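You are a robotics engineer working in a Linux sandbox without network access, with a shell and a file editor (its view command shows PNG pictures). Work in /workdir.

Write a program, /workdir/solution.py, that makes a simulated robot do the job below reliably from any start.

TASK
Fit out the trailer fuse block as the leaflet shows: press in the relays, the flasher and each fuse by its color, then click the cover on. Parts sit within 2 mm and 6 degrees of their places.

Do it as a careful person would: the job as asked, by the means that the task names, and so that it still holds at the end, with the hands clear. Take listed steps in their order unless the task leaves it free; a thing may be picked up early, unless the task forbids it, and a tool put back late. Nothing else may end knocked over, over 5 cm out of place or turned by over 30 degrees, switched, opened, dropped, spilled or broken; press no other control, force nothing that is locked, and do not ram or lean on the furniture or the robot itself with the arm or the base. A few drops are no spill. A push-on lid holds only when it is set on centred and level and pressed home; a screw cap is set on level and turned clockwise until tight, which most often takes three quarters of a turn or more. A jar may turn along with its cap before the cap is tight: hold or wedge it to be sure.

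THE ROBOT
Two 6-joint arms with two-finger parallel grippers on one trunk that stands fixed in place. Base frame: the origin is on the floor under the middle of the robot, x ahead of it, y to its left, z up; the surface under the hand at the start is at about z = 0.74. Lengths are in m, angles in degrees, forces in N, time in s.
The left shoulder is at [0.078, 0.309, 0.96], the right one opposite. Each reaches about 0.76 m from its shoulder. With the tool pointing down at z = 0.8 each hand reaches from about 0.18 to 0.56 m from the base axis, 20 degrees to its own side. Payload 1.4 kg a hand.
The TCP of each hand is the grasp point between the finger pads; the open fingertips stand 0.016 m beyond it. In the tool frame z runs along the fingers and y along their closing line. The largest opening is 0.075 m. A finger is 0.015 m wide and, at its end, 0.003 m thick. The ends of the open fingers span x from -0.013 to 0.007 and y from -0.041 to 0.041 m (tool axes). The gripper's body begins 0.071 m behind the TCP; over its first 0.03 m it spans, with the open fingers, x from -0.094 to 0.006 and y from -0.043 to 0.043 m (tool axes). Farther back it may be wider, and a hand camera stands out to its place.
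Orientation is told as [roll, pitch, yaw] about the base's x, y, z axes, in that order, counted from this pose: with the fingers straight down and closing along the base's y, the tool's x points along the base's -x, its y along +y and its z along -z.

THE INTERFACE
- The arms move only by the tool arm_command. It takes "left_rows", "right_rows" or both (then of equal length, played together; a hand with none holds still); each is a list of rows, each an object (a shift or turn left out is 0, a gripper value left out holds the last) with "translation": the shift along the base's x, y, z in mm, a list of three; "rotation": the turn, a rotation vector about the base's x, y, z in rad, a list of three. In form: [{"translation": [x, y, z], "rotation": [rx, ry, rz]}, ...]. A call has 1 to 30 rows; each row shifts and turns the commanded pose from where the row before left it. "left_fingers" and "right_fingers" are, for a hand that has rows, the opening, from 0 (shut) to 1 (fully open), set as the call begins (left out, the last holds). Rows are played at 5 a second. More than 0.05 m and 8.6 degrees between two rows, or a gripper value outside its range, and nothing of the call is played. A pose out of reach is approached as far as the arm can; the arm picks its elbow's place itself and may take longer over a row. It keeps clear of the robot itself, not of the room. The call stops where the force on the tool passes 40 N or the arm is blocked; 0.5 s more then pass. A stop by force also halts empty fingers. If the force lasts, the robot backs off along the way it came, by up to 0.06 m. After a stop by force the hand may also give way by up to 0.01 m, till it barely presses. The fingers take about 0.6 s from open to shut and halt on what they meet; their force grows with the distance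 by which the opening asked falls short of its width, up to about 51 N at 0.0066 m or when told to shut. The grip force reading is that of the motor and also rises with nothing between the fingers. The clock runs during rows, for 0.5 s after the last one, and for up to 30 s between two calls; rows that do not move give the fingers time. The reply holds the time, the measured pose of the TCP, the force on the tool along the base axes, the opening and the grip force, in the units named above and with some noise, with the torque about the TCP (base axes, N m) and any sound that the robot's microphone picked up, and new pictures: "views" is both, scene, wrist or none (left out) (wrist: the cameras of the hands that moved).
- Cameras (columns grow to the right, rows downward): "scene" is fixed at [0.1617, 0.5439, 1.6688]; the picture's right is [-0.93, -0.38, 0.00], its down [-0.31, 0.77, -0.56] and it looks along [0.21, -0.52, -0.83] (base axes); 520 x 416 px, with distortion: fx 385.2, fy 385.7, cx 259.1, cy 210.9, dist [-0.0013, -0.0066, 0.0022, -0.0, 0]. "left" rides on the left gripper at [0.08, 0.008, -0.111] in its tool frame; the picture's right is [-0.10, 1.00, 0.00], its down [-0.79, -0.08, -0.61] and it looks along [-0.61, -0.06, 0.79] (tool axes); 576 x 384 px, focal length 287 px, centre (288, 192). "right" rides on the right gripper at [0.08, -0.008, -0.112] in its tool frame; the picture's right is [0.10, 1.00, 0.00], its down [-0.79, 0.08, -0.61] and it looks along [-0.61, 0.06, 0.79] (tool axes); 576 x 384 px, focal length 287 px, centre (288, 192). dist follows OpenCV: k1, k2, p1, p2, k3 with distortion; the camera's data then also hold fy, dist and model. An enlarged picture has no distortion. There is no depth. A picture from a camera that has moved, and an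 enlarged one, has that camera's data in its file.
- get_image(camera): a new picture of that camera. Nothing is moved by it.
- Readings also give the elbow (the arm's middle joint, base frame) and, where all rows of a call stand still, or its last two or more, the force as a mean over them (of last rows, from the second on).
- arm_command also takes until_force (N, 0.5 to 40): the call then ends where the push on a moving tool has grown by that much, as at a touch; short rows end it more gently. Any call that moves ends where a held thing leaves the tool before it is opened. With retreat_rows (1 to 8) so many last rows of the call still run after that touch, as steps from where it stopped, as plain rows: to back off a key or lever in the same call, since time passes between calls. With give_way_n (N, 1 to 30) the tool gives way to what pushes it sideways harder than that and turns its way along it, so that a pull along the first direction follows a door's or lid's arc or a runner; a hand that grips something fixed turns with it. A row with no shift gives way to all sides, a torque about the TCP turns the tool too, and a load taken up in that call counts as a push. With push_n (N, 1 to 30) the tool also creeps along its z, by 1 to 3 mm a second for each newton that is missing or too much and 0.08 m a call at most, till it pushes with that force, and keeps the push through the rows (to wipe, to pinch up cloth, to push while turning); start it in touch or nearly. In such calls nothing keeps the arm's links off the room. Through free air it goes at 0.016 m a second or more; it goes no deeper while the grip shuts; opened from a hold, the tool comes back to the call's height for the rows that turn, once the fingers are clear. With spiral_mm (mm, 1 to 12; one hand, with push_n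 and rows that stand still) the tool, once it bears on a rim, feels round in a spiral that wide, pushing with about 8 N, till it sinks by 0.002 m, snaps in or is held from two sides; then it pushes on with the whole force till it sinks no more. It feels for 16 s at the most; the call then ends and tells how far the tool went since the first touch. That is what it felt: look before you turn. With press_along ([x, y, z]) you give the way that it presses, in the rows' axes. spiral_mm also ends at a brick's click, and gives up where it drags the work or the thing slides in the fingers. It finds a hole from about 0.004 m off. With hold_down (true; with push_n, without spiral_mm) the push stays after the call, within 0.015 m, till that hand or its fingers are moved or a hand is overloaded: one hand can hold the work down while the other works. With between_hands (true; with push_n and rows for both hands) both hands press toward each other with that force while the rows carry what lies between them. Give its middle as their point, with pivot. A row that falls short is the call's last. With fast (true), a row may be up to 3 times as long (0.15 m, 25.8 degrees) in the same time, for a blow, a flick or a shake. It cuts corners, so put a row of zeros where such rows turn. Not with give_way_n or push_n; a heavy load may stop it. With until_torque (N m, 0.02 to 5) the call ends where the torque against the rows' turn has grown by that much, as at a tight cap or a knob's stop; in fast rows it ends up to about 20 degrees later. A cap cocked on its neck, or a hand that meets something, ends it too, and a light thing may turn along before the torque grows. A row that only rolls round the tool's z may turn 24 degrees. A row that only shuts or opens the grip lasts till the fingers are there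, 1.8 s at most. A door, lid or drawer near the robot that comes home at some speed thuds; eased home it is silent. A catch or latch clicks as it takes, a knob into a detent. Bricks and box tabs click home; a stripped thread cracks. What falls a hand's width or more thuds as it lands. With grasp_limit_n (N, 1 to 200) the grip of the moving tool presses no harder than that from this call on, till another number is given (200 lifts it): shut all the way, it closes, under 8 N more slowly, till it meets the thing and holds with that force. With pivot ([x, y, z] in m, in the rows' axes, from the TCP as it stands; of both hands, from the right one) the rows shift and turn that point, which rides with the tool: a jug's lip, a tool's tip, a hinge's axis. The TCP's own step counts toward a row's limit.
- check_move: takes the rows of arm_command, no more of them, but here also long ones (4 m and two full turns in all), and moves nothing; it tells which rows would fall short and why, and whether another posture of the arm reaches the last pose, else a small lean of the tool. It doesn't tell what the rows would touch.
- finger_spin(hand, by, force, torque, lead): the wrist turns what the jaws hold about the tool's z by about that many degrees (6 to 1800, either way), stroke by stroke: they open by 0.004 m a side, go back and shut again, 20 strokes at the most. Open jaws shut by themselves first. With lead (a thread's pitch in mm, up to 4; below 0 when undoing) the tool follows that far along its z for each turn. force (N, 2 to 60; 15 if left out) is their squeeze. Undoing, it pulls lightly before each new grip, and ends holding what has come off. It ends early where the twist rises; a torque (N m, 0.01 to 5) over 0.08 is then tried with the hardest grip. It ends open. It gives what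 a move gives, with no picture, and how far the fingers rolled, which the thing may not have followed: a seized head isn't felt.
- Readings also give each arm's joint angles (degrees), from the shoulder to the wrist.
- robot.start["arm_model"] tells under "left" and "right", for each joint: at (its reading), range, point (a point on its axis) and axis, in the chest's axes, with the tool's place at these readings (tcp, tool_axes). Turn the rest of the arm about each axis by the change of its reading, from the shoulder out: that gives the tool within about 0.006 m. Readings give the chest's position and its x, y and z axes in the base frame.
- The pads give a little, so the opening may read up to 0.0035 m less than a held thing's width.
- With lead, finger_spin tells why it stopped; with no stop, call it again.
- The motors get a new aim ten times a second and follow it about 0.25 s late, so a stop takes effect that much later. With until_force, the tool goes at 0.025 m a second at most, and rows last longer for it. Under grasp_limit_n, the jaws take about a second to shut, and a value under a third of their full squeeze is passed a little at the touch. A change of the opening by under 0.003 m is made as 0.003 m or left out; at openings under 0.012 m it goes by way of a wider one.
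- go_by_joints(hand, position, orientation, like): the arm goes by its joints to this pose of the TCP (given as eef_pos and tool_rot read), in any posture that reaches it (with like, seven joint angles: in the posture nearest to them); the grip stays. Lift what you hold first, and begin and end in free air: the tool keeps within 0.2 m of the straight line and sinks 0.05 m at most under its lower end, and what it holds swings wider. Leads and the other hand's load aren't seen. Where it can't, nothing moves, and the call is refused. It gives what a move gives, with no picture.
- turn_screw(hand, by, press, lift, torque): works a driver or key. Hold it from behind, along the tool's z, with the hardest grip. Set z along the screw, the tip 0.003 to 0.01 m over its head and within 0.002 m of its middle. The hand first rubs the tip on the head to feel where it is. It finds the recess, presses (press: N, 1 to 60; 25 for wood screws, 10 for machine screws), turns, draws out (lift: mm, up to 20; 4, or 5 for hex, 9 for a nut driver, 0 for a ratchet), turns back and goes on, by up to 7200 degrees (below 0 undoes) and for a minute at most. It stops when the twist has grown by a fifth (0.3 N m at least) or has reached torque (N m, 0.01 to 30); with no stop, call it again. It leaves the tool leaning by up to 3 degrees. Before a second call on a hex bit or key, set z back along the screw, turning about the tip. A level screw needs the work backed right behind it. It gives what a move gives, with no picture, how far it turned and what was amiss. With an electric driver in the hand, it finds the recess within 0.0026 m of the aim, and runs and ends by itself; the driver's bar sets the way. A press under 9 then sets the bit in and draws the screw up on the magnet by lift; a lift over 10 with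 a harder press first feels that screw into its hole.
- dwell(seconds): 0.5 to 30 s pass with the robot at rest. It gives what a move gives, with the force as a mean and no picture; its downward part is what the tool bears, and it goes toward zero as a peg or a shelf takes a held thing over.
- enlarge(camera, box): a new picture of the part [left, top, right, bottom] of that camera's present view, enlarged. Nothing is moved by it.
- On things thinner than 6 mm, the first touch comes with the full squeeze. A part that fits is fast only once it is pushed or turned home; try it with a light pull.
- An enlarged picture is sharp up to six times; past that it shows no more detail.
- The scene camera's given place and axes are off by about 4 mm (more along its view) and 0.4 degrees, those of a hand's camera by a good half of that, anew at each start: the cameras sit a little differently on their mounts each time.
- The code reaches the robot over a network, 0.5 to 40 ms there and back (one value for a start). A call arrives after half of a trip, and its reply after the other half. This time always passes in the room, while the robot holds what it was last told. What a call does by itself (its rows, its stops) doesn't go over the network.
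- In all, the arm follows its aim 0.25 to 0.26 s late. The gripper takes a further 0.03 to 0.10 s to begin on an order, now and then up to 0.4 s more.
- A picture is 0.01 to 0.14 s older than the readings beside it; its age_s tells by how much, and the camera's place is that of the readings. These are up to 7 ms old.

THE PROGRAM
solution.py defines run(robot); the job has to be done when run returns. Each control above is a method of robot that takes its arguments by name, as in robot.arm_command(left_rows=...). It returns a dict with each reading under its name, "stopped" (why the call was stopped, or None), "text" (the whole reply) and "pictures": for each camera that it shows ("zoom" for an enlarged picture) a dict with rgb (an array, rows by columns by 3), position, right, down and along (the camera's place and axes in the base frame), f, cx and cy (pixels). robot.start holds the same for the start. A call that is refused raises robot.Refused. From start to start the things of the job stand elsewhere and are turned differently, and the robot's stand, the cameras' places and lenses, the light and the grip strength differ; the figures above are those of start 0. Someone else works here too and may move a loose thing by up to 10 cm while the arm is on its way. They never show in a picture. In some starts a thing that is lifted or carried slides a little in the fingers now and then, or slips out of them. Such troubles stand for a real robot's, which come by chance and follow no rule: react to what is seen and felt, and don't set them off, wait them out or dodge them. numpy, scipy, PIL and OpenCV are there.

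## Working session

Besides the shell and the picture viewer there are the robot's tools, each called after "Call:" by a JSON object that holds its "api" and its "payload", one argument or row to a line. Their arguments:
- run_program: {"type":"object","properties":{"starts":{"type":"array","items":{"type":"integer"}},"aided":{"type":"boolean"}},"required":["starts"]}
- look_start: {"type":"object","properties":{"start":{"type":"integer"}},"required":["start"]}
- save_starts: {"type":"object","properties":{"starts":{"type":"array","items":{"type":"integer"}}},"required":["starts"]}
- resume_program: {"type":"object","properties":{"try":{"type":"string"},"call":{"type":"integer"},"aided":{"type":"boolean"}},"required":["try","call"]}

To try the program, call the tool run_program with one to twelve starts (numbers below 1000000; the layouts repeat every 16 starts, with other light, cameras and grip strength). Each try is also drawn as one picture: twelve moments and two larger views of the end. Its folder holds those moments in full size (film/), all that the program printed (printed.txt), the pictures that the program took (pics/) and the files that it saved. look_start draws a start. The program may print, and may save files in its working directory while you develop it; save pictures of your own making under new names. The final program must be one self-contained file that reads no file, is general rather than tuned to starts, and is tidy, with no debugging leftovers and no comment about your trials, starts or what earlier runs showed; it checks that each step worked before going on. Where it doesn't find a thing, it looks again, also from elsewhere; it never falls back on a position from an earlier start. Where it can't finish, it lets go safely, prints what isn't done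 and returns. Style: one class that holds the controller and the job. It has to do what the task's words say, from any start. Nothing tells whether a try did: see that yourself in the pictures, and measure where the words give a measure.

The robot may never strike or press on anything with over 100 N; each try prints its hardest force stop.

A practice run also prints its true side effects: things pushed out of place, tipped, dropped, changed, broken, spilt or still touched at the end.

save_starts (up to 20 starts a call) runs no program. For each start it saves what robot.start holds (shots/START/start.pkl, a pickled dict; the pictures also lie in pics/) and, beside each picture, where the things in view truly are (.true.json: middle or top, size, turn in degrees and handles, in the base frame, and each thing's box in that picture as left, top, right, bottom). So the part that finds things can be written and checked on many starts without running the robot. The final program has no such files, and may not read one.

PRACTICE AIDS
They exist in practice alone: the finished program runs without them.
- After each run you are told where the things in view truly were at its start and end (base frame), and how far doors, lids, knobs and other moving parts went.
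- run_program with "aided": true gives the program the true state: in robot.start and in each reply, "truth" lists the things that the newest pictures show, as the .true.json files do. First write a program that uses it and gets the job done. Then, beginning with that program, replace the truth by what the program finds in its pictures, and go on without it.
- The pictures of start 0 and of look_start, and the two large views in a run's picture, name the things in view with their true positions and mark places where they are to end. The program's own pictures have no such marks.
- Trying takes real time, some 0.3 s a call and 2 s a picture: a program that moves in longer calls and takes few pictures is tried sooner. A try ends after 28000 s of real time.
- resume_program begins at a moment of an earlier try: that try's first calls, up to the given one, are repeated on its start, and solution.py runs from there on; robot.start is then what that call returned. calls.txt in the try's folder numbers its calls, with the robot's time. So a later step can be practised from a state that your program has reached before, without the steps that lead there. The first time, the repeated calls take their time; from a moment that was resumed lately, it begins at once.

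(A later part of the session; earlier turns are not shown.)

```bash
cd /workdir; cat src/m_core.py
```

```text
# ---------------------------------------------------------------- the job

OTHER = {"left": "right", "right": "left"}
REST = {hand: tool_pose((0.29, -0.3 * SIDE[hand], 0.95)) for hand in HANDS}
AWAY = {hand: tool_pose((0.24, -0.46 * SIDE[hand], 0.96), -40 * SIDE[hand]) for hand in HANDS}
USUAL_POSTURE = np.array([25, 35, 95, 50, 90, 25.0])
FUSE_SLOTS = ("yellow", "green", "red", "orange", "blue", "purple")     # from left to right
CONVINCING = 0.33                                                       # the rating from which a fit is believed
BLOCKED = 0.008                                                         # a hand that stays so far short has met something
STAGING = 9                                                             # the cost of setting a part down on its way
PUSHES = ((10, 0), (13, 0), (16, 0), (19, 0), (19, 4), (19, -8), (22, 11), (22, -14), (25, 7))      # N, degrees
TRIES = ((0, 0), (0, 0), (1.2, 0), (-1.2, 0), (2.4, 0), (-2.4, 0))      # mm aside and degrees round the seat's axis
FLASHER_TRIES = TRIES[:4] + ((0, 24), (0, -24))
ROCKING = (7, 12, 4, -4, -12, -12, -4, 4, 12, 12, 4, -4, -12, -12, -4, 0, 0)     # degrees
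COVER_PUSHES = [(force, 0) for force in range(10, 32, 3)]
Setback = InterruptedError


def need(done, failure):
    if not done:
        raise Setback(failure)


def parts_list():
    """The parts in the leaflet's order, each with its seat in the block's frame."""
    rows = [("left relay", RELAY, None, RELAY_ROW, RELAY_SPACING), ("right relay", RELAY, None, RELAY_ROW, -RELAY_SPACING),
            ("flasher", FLASHER, None, RELAY_ROW, 0)]
    rows += [(f"{colour} fuse", FUSE, colour, FUSE_ROW, (2.5 - FUSE_SLOTS.index(colour)) * FUSE_PITCH)
             for colour in ("red", "green", "yellow", "purple", "blue", "orange")]
    return [SimpleNamespace(name=name, shape=shape, colour=colour, seat=shift(x * MM, y * MM), pose=None, last_seen=None,
                            seated=False, daring=0.0, failed_offers=[], misses=np.zeros(len(shape.grasps.costs)))
            for name, shape, colour, x, y in rows + [("cover", COVER, None, 0.8, 0)]]


FILLING = solids([(material, np.array(corners) + part.seat[:3, 3] / MM)
                  for part in parts_list()[:-1] for material, corners in part.shape.pieces[:2]], spacing=3)


class FuseBlockJob:
    """Controller and job. Poses are 4 x 4 matrices in the base frame, corrected by the calibration."""

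    def __init__(self, robot):
        self.robot = robot
        self.readings = {}
        self.arms = {hand: SimpleNamespace(
            motors=None, aim=None, trend=np.zeros(6), friction=np.array([FRICTION, FRICTION]),
            offsets=np.zeros(6), base=np.zeros(3), mount=nominal_mount(hand), fingertips=None, white=np.full(3, 150.0),
            load=None, grasp=None, held=None, taken=None, width=None, attempts=0)
            for hand in HANDS}
        self.play, self.snapped = PLAY, False
        self.block = self.leaflet = None
        self.sightings, self.racks, self.parts = [], [], parts_list()
        self.note(robot.start)

    # ------------------------------------------------------------ readings

    def note(self, reply):
        self.readings.update(reply)
        self.snapped |= any("heard" in line and ("snap" in line or "click" in line)
                            for line in reply.get("text", "").splitlines())
        if "heard" in reply.get("text", ""): self.trace([l for l in reply["text"].splitlines() if "heard" in l])  # trace
        for hand, arm in self.arms.items():
            turned = Rotation.from_euler("xyz", self.readings[f"{hand}_tool_rot"], degrees=True).as_matrix()
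            motors = inverse(hand, pose(turned, self.readings[f"{hand}_eef_pos"]) @ DOWN)
            told = np.delete(self.readings[f"{hand}_joint angles"], 2)
            motors = np.where(abs(motors - told) < 0.3, (motors + told) / 2, told)
            if arm.motors is not None:
                moved = motors - arm.motors
                arm.trend = np.clip(arm.trend + np.where(abs(moved) > 0.09, moved / 0.125, 0), -1, 1)
            arm.motors = motors
        return reply

    def links(self, hand):
        arm = self.arms[hand]
        sag, side = give(hand, arm.motors, arm.trend)
        return arm.motors + arm.offsets + sag + self.play * side

    def pose_at(self, hand, links):
        return shift(*self.arms[hand].base) @ forward(hand, links)

    def solve(self, hand, poses):
        return inverse(hand, shift(*-self.arms[hand].base) @ poses)

    def tool(self, hand):
        return self.pose_at(hand, self.links(hand))

    def gap(self, hand):
        return self.readings[f"{hand}_finger_gap"]

    def force(self, hand):
        return np.array(self.readings[f"{hand}_wrist_force"])

    def look(self, hand, point=None, zoom=1.0):
        """A picture from a hand's camera, enlarged about a point if zoom is over 1."""
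        arm, other = self.arms[hand], self.arms[OTHER[hand]]
        for _ in range(4):
            before = arm.motors
            if zoom > 1:
                wide = SimpleNamespace(camera=self.tool(hand) @ arm.mount, f=FOCAL, centre=PICTURE / 2)
                size = (PICTURE / zoom).astype(int)
                corner = np.clip(project(wide, point) - size / 2, 0, PICTURE - size).astype(int)
                reply = self.robot.enlarge(camera=hand, box=[int(v) for v in (*corner, *(corner + size))])
            else:
                reply = self.robot.get_image(camera=hand)
            picture = self.note(reply)["pictures"]["zoom" if zoom > 1 else hand]
            if abs(arm.motors - before).max() < 0.5:
                break
            self.trace("still moving", (arm.motors - before).round(2))
        tools = {h: self.tool(h) for h in HANDS}
        if other.load and not arm.load:
            tools[OTHER[hand]] = other.load.pose @ inv(other.held)
        screens = [(tools[h] @ shift(y=side * self.gap(h) / 2), FINGERS[side]) for h in HANDS for side in (-1, 1)]
        return SimpleNamespace(hand=hand, tool=tools[hand], camera=tools[hand] @ arm.mount, motors=arm.motors,
                               trend=arm.trend, white=arm.white, tops=[], rgb=picture["rgb"], f=picture["f"],
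                               centre=np.array([picture["cx"], picture["cy"]]) - 0.5,
                               screens=screens + [(T, GRIPPER) for T in tools.values()])

    # ------------------------------------------------------------ motion

    def motors_for(self, hand, links, trend=0.0):
        sag, side = give(hand, links, trend)
        return links - self.arms[hand].offsets - sag - self.play * side

    def lead(self, hand, links, way):
        """How far the aims have to be ahead of the joints to keep them turning this way (-1 to 1)."""
        return way * (np.where(way > 0, *self.arms[hand].friction[::-1]) + DRAG * abs(weight_on(hand, links)))

    def anchor(self, hand):
        """Sets the arm's aim to where it stands, so that the aim is known."""
        arm = self.arms[hand]
        motors = np.clip(arm.motors, LOWEST, HIGHEST)
        T = forward(hand, motors)
        angles = Rotation.from_matrix((T @ DOWN)[:3, :3]).as_euler("xyz", degrees=True)
        self.note(self.robot.go_by_joints(hand=hand, position=T[:3, 3].tolist(), orientation=angles.tolist()))
        arm.aim = motors

    def send(self, hand, aims, opening=None, **options):
        """Plays joint aims, one to a row. False if the arm was stopped or fell short; both arms then lose their aims."""
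        arm = self.arms[hand]
        if arm.aim is None:
            self.anchor(hand)
        if opening is not None:
            options[f"{hand}_fingers"] = float(np.clip(opening / WIDEST, 0, 1))
        aims = np.clip(aims, LOWEST + 0.3, HIGHEST - 0.3)
        rows, last = [], forward(hand, arm.aim)
        for T in (forward(hand, aim) for aim in aims):
            move, turning = T[:3, 3] - last[:3, 3], rotvec(T[:3, :3] @ last[:3, :3].T)
            pieces = int(max(np.linalg.norm(move) / 0.049, np.linalg.norm(turning) / np.radians(8.5))) + 1
            rows += [{"translation": (move / pieces / MM).tolist(), "rotation": (turning / pieces).tolist()}] * pieces
            last = T
        for first in range(0, len(rows), 30):
            try:
                reply = self.note(self.robot.arm_command(**{f"{hand}_rows": rows[first:first + 30]}, **options))
            except self.robot.Refused as refusal:
                reply = {"stopped": refusal, "text": ""}
            options.pop(f"{hand}_fingers", None)
            if reply["stopped"] or "short" in reply["text"]:
                self.trace("stopped", hand, reply["stopped"], [l for l in reply["text"].split("\n") if "short" in l])
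                arm.aim = self.arms[OTHER[hand]].aim = None
                return False
        arm.aim = aims[-1]
        return True

    def follow(self, hand, path, **options):
        """Leads the links along a path of joint angles, each aim ahead of its joint by the friction."""
        arm = self.arms[hand]
        last, trend, aims = self.links(hand), arm.trend, []
        final = path[-1] - np.vstack([last, path])[-2]
        fast = int(abs(final).max() > 4)
        for links in [*path[:-1], *(path[-1] - np.outer((0.4, 0.12, 0) if fast else (0,), final))]:
            way = np.clip((links - last) / 0.04, -1, 1)
            trend = np.clip(trend + (links - last) / 0.125, -1, 1)
            aims.append(self.motors_for(hand, links, trend) + self.lead(hand, links, way))
            last = links
        return self.send(hand, aims + aims[-1:] * fast, **options)

    def line(self, hand, start, goal, pace=0.03, turning=7.0):
        """Joint angles along a straight way, a row's worth apart."""
        count = int(max(np.linalg.norm(goal[:3, 3] - start[:3, 3]) / pace, angle_between(start, goal) / turning)) + 1
        return self.solve(hand, np.array([between(start, goal, (k + 1) / count) for k in range(count)]))

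    def swing(self, hand, start, goal):
        """Joint angles along the way on which all joints turn evenly."""
        first, last = self.solve(hand, start), self.solve(hand, goal)
        fine = np.linspace(first, last, 13)
        poses = [forward(hand, q) for q in fine]
        count = max(max(np.linalg.norm(a[:3, 3] - b[:3, 3]) / 0.042, angle_between(a, b) / 7.5)
                    for a, b in zip(poses, poses[1:])) * 12
        return np.linspace(first, last, int(max(count, abs(last - first).max() / 12)) + 2)[1:]

    def glide(self, hand, goal, pace=0.02, **options):
        path = self.line(hand, self.tool(hand), goal, pace)
        return not np.isnan(path).any() and self.follow(hand, path, **options)

    def nudge(self, hand, goal, free=True):
        """One small step to a pose. In free air, what the joints fall short by tells their friction."""
        arm = self.arms[hand]
        if arm.aim is None:
            self.anchor(hand)
        wanted = self.solve(hand, goal) - self.links(hand)
        if np.isnan(wanted).any():
            return False
        way = np.sign(wanted) * (abs(wanted) > 0.07)
        slack = self.play * (way - arm.trend) * abs(way) * [1, 0, 0, 0, 0.5, 1]
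        lead = self.lead(hand, arm.motors, way)
        aim = np.where(way != 0, arm.motors + wanted + slack + lead, arm.aim)
        if not self.send(hand, [aim]):
            return False
        self.trace("  nudge", hand, wanted.round(2), "left", (self.solve(hand, goal) - self.links(hand)).round(2),
                   "lag", (aim - arm.motors).round(2))
        for j in np.flatnonzero(way * free):
            friction = arm.friction[int(way[j] > 0)]
            friction[j] = np.clip(friction[j] + 0.45 * way[j] * (aim - arm.motors - lead)[j], FRICTION[j] - 0.8, FRICTION[j] + 1.2)
        return True

    def close_in(self, hand, goal, back, distance, tolerance, tries, free=True):
        """Nudges the fingers' ends to a distance from a pose, along back. Gives how far aside and short they stay."""
        aside = short = np.inf
        for _ in range(tries):
            if not self.nudge(hand, shift(*back * distance) @ goal, free):
                return np.inf, np.inf
            miss = at(self.tool(hand), TIP) - at(goal, TIP) - back * distance
            aside, short = np.linalg.norm(np.cross(miss, back)), miss @ back
            self.trace("approach", hand, round(distance, 3), (miss / MM).round(1))
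            if aside < tolerance and (distance or abs(short) < tolerance):
                break
        return aside, short

    def travel(self, hand, goal, opening=None, beside=False):
        """Goes to a pose by the lowest way that keeps clear of the bench. The other arm makes room, unless beside."""
        other, start, ends = OTHER[hand], self.tool(hand), np.array([self.links(hand), self.solve(hand, goal)])
        balls, boxes = self.loaded_hand(hand, max(self.gap(hand), opening or 0)), [CLUTTER] + self.obstacles()
        if joint_room(ends[1]) < 0:
            return False

        def apart(path):
            there = self.arm_balls(other, self.links(other), self.loaded_hand(other, self.gap(other)))
            return min(ball_distance(self.arm_balls(hand, q, balls), there) for q in path)

        def room_on(path):
            room = clearances(hand, np.array([self.pose_at(hand, q) for q in path]), balls, boxes).min(0)
            return np.r_[room, apart(path) - 0.008 if beside else 1]

        needed, ways = np.minimum(0.022, room_on(ends) - 0.002), []
        raised = [[shift(z=max(0, level - T[2, 3])) @ T for T in (start, goal)] for level in (0.85, 0.89, 0.94, 1.0)]
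        homeward = [[raised[k][0], via[hand], raised[k][1]] for via in (REST, AWAY) for k in (0, 2)]
        bowed = [[shift(*bow) @ self.pose_at(hand, ends[0] + (ends[1] - ends[0]) * t)] for t in (0.7, 0.4)
                 for bow in itertools.product((0, -0.05, 0.05), (-0.07 * SIDE[hand], 0), (0.06, 0))]
        for stops in [[]] + raised + homeward + bowed:
            stops = [start] + [T for T in stops if joint_room(self.solve(hand, T)) > 1] + [goal]
            path = np.vstack([self.swing(hand, a, b) for a, b in zip(stops, stops[1:]) if not np.allclose(a, b)]
                             or ends[1:])
            room = room_on(np.vstack([path, (path + np.vstack([ends[0], path[:-1]])) / 2]))
            ways.append(((room - needed).min(), (room >= np.minimum(needed, 0.006)).all(), path))
            if ways[-1][0] >= 0 or (len(ways) > 8 and any(way[1] for way in ways)):
                break
        spare, passable, path = max(ways, key=lambda way: (way[1], way[0]))
        self.trace("travel", hand, goal[:3, 3].round(3), "ways", len(ways), "rows", len(path), "spare %.3f %.3f" % (spare, needed.min()), passable)
        if passable and not beside and apart(path) < 0.05:
            self.travel(other, AWAY[other], beside=True)
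            passable = apart(path) > min(0.02, apart(ends[:1]) - 0.002)
        return passable and self.follow(hand, path, opening=opening)

    def loaded_hand(self, hand, gap):
        arm = self.arms[hand]
        return np.vstack([hand_balls(gap)] + ([moved(arm.held, part_balls(arm.load.shape))] if arm.load else []))

    def arm_balls(self, hand, links, balls):
        """Balls in the base frame that fill the arm's links, and then the hand's."""
        return moved(shift(*self.arms[hand].base), np.vstack([link_balls(hand, links), moved(forward(hand, links), balls)]))

    # ------------------------------------------------------------ calibration

    def sight_block(self, view, span=0.04):
        """Finds the block in a view and keeps the sighting for the calibration."""
        fit = find_block(view, inv(view.camera) @ self.block, span)
        if fit:
            sag, side = give(view.hand, view.motors, view.trend)
            self.sightings.append(SimpleNamespace(hand=view.hand, fit=fit, links=view.motors + sag, side=side))
            self.calibrate()
        return fit

    def calibrate(self):
        """Fits the block's place, the backlash, the arms' errors and the cameras' mounts to all sightings."""
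        slop = np.diag(np.r_[[0.7 * MM] * 3, [np.radians(0.15)] * 3] ** 2)
        whiten = [np.linalg.inv(np.linalg.cholesky(slop + s.fit.spread)) for s in self.sightings]
        per_arm = np.r_[0.4, 0.5, 0.5, 4, 4, 4, np.array([3, 4, 3, 1.7, 1.7, 3.5]) * MM, [np.radians(0.25)] * 3]
        doubt = np.r_[0.2, 0.2, 0.5 * MM, 5, 1, [0.4] * 6, per_arm, per_arm]
        usual = np.r_[self.block[:2, 3], TABLE_Z + BLOCK_HEIGHT, np.zeros(len(doubt) - 3)]

        def unpack(x):
            arms = {}
            for hand, y in zip(HANDS, x[11:].reshape(2, -1)):
                drift = (forward(hand, USUAL_POSTURE + y[:6]) - forward(hand, USUAL_POSTURE))[:3, 3]
                arms[hand] = y[:6], y[6:9] - drift, nominal_mount(hand) @ twist(y[9:])
            return shift(*x[:3]) @ turn("z", x[3]), PLAY * np.exp(x[4] + x[5:11]), arms

        def misfit(x):
            block, play, arms = unpack(x)
            out = [(x - usual) / doubt]
            for s, W in zip(self.sightings, whiten):
                offsets, base, mount = arms[s.hand]
                camera = shift(*base) @ forward(s.hand, s.links + offsets + play * s.side) @ mount
                miss = W @ untwist(inv(camera @ s.fit.pose) @ block)
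                out.append(miss / (1 + (miss / 3) ** 2) ** 0.25)
            for hand, arm in self.arms.items():
                if arm.fingertips is not None:
                    tips = at(inv(arms[hand][2]), FINGERTIPS)
                    out.append((tips[:, :2] / tips[:, 2:] - arm.fingertips).ravel() / 0.001)
            return np.concatenate(out)

        x = least_squares(misfit, usual, x_scale=np.minimum(doubt, np.r_[0.01, 0.01, doubt[2:]]), max_nfev=12).x
        self.block, self.play, arms = unpack(x)
        for hand, arm in self.arms.items():
            arm.offsets, arm.base, arm.mount = arms[hand]
        self.trace("calibrated", x[:4], "rms %.2f" % misfit(x)[len(x):].std(), self.play.round(2), *[(y[:6].round(1), (y[6:12] / MM).round(1)) for y in x[11:].reshape(2, -1)])

    def view_pose(self, hand, target, distance, yaw, lean, side=0.0, row=100):
        """The tool's pose from which its camera sees the target at this distance, in this picture row."""
        T = turn("z", yaw) @ turn("x", side) @ tool_pose((0, 0, 0), 0, lean)
        ray = unit(np.array([0, (row - 192) / 287, 1]))
        return shift(*(target - at(T @ self.arms[hand].mount, ray * distance))) @ T

    def trace(self, *words):
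        pass
```

```bash
cd /workdir; sed -n '213,229p' runs/038_start127/calls.txt | cut -c1-420; echo; sed -n '511,519p' runs/038_start125/calls.txt | cut -c1-420; grep -c "was blocked" runs/03[5-8]*/trace.txt; cat src/a_geometry.py | sed -n 95,218p
```

```text
213 272.5 s arm_command
214 273.5 s arm_command
215 273.5 s enlarge
216 273.5 s enlarge
217 275.1 s arm_command
218 275.8 s go_by_joints
219 277.6 s arm_command
220 278.3 s go_by_joints
221 280.4 s arm_command
222 281.1 s go_by_joints
223 283.1 s arm_command
224 283.9 s go_by_joints
225 286.1 s arm_command
226 286.8 s go_by_joints
227 289.0 s arm_command
228 289.7 s go_by_joints
229 290.5 s arm_command

511 649.2 s arm_command
512 650.2 s arm_command
513 651.1 s arm_command
514 652.0 s arm_command
515 653.0 s arm_command
516 654.1 s arm_command
517 655.9 s arm_command
518 656.6 s go_by_joints
519 658.5 s arm_command
runs/035_start112/trace.txt:3
runs/035_start113/trace.txt:0
runs/035_start114/trace.txt:1
runs/035_start140/trace.txt:0
runs/036_start115/trace.txt:0
runs/036_start116/trace.txt:0
runs/036_start118/trace.txt:0
runs/036_start128/trace.txt:0
runs/037_start119/trace.txt:0
runs/037_start120/trace.txt:0
runs/037_start121/trace.txt:3
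runs/037_start122/trace.txt:2
runs/038_start123/trace.txt:0
runs/038_start125/trace.txt:5
runs/038_start126/trace.txt:0
runs/038_start127/trace.txt:8
FLANGE = np.array([[0, 0, 1.0], [0, 1, 0], [-1, 0, 0]])
LOWEST = np.array([-148, -88, 20, -88, 2, -118.0])
HIGHEST = np.array([173, 118, 175, 88, 178, 118.0])
FRICTION = np.array([0.5, 0.3, 0.55, 0.9, 0.8, 0.7])       # degrees by which a joint trails its aim
DRAG = np.array([0, 0.1, 0.12, 0.45, 0.45, 0.45])          # and more degrees per N m of weight
STIFFNESS = np.array([80, 80, 80, 10, 10, 10.0])           # N m / rad
PLAY = np.array([0.12, 0, 0, 0.2, 0.2, 0.2])               # usual degrees of backlash, to each side
SAG = np.array([0, 0.05, 0.07, 0.35, 0.35, 0])             # degrees per N m of weight
MASSES = np.array([1.4, 1.0, 0.45, 0.4, 0.6])
WIDEST = 0.075


def chain(hand, q):
    """The tool's pose, and a point and the direction of each joint's axis."""
    s = SIDE[hand]
    axes = np.array([[0, 0, s], [0, 1, 0], [0, 1, 0], [0, 1, 0], [0, 0, -s], [s, 0, 0]], float)
    R, p = np.eye(3), SHOULDER * [1, -s, 1]
    points, directions = [], []
    for axis, angle, link in zip(axes, np.radians(q - np.array([0, 0, 90, 0, 90, 0])), LINKS):
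        points.append(p)
        directions.append(R @ axis)
        R = R @ rot(axis * angle)
        p = p + R @ link
    return pose(R @ FLANGE, p), np.array(points), np.array(directions)


def forward(hand, q):
    return chain(hand, q)[0]


def jacobian(hand, q, point=None):
    T, points, axes = chain(hand, q)
    return np.vstack([np.cross(axes, (T[:3, 3] if point is None else point) - points).T, axes.T])


def inverse(hand, T):
    """Joint angles for one pose or for a stack of poses; NaN where the arm is too short."""
    s = SIDE[hand]
    R = T[..., :3, :3]
    wrist = T[..., :3, 3] - LINKS[5, 0] * R[..., 2] + LINKS[5, 2] * R[..., 0] - SHOULDER * [1, -s, 1]
    swing = np.arctan2(wrist[..., 1], wrist[..., 0])
    M = R @ FLANGE.T
    ahead = np.cos(swing)[..., None] * M[..., 0, :] + np.sin(swing)[..., None] * M[..., 1, :]
    aside = np.cos(swing)[..., None] * M[..., 1, :] - np.sin(swing)[..., None] * M[..., 0, :]
    pitch = np.arctan2(-M[..., 2, 0], ahead[..., 0])
    x = np.hypot(wrist[..., 0], wrist[..., 1]) - LINKS[0, 0] - LINKS[3, 0] * np.cos(pitch)
    z = wrist[..., 2] + LINKS[3, 0] * np.sin(pitch)
    upper, fore = LINKS[1, 2], np.linalg.norm(LINKS[2])
    with np.errstate(invalid="ignore"):
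        bend = np.arccos((x * x + z * z - upper ** 2 - fore ** 2) / (2 * upper * fore))
    lift = np.arctan2(x, z) - np.arctan2(fore * np.sin(bend), upper + fore * np.cos(bend))
    elbow = bend + np.arctan2(LINKS[2, 2], LINKS[2, 0])
    return np.degrees(np.stack([s * swing, lift, elbow, pitch - lift - elbow + np.pi / 2,
                                np.pi / 2 - s * np.arcsin(np.clip(aside[..., 0], -1, 1)),
                                s * np.arctan2(-aside[..., 2], aside[..., 1])], -1))


def joint_room(q):
    """Degrees that are left to the nearest joint limit."""
    return np.nan_to_num(np.minimum(q - LOWEST, HIGHEST - q).min(-1), nan=-99.0)


def weight_on(hand, q):
    """The torque of the arm's weight on each joint."""
    T, points, axes = chain(hand, q)
    centres = np.vstack([(points[1:4] + points[2:5]) / 2, points[4] + np.outer([0.03, 0.08], T[:3, 2])])
    weights = np.outer(MASSES, [0, 0, -9.81])
    return np.array([axes[j] @ np.cross(centres - points[j], weights)[max(j - 1, 0):].sum(0) for j in range(6)])


def give(hand, q, trend):
    """The degrees by which the links sag, and where in its backlash (-1 to 1) each of them rests."""
    load = weight_on(hand, q)
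    return SAG * load, np.clip(load / 0.1 - trend, -1, 1)


def nominal_mount(hand):
    s = SIDE[hand]
    u, _, v = np.linalg.svd(np.array([[0.0976 * s, 0.9952, 0], [-0.787, 0.077 * s, -0.6122],
                                      [-0.6092, 0.06 * s, 0.7907]]).T)
    return pose(u @ v, [0.0794, -0.00775 * s, -0.112])


# ---------------------------------------------------------------- pictures

PICTURE, FOCAL = np.array([576, 384]), 287.0


def pixels(view, points):
    """Where points, given in the camera's frame, lie in its picture."""
    return points[..., :2] / np.maximum(points[..., 2:], 1e-4) * view.f + view.centre


def project(view, points):
    return pixels(view, at(inv(view.camera), points))


def rays(view, uv):
    flat = (np.asarray(uv, float) - view.centre) / view.f
    return np.concatenate([flat, np.ones(flat.shape[:-1] + (1,))], -1) @ view.camera[:3, :3].T


def on_plane(view, uv, z):
    ray, eye = rays(view, uv), view.camera[:3, 3]
    return eye + ray * ((z - eye[2]) / np.minimum(ray[..., 2], -1e-3))[..., None]


def sample(image, uv):
    flat = np.asarray(uv, np.float32).reshape(-1, 2)
    count = len(flat)
    flat = np.vstack([flat, np.zeros((-count % 256 or 256, 2), np.float32)]).reshape(-1, 256, 2)
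    out = cv2.remap(image, flat, None, cv2.INTER_LINEAR, borderMode=cv2.BORDER_REPLICATE)
    return out.reshape((-1,) + image.shape[2:])[:count].reshape(np.shape(uv)[:-1] + image.shape[2:])


def in_picture(view, uv, margin=0):
    return ((uv >= margin) & (uv <= np.array(view.rgb.shape[1::-1]) - 1 - margin)).all(-1)


def peak_place(values, index):
    """The position of each row's peak at index, to a fraction of a step."""
    rows = np.arange(len(values))
    before, top, after = (values[rows, index + k] for k in (-1, 0, 1))
    return index + np.clip(0.5 * (before - after) / np.minimum(before - 2 * top + after, -1e-6), -1, 1)
```

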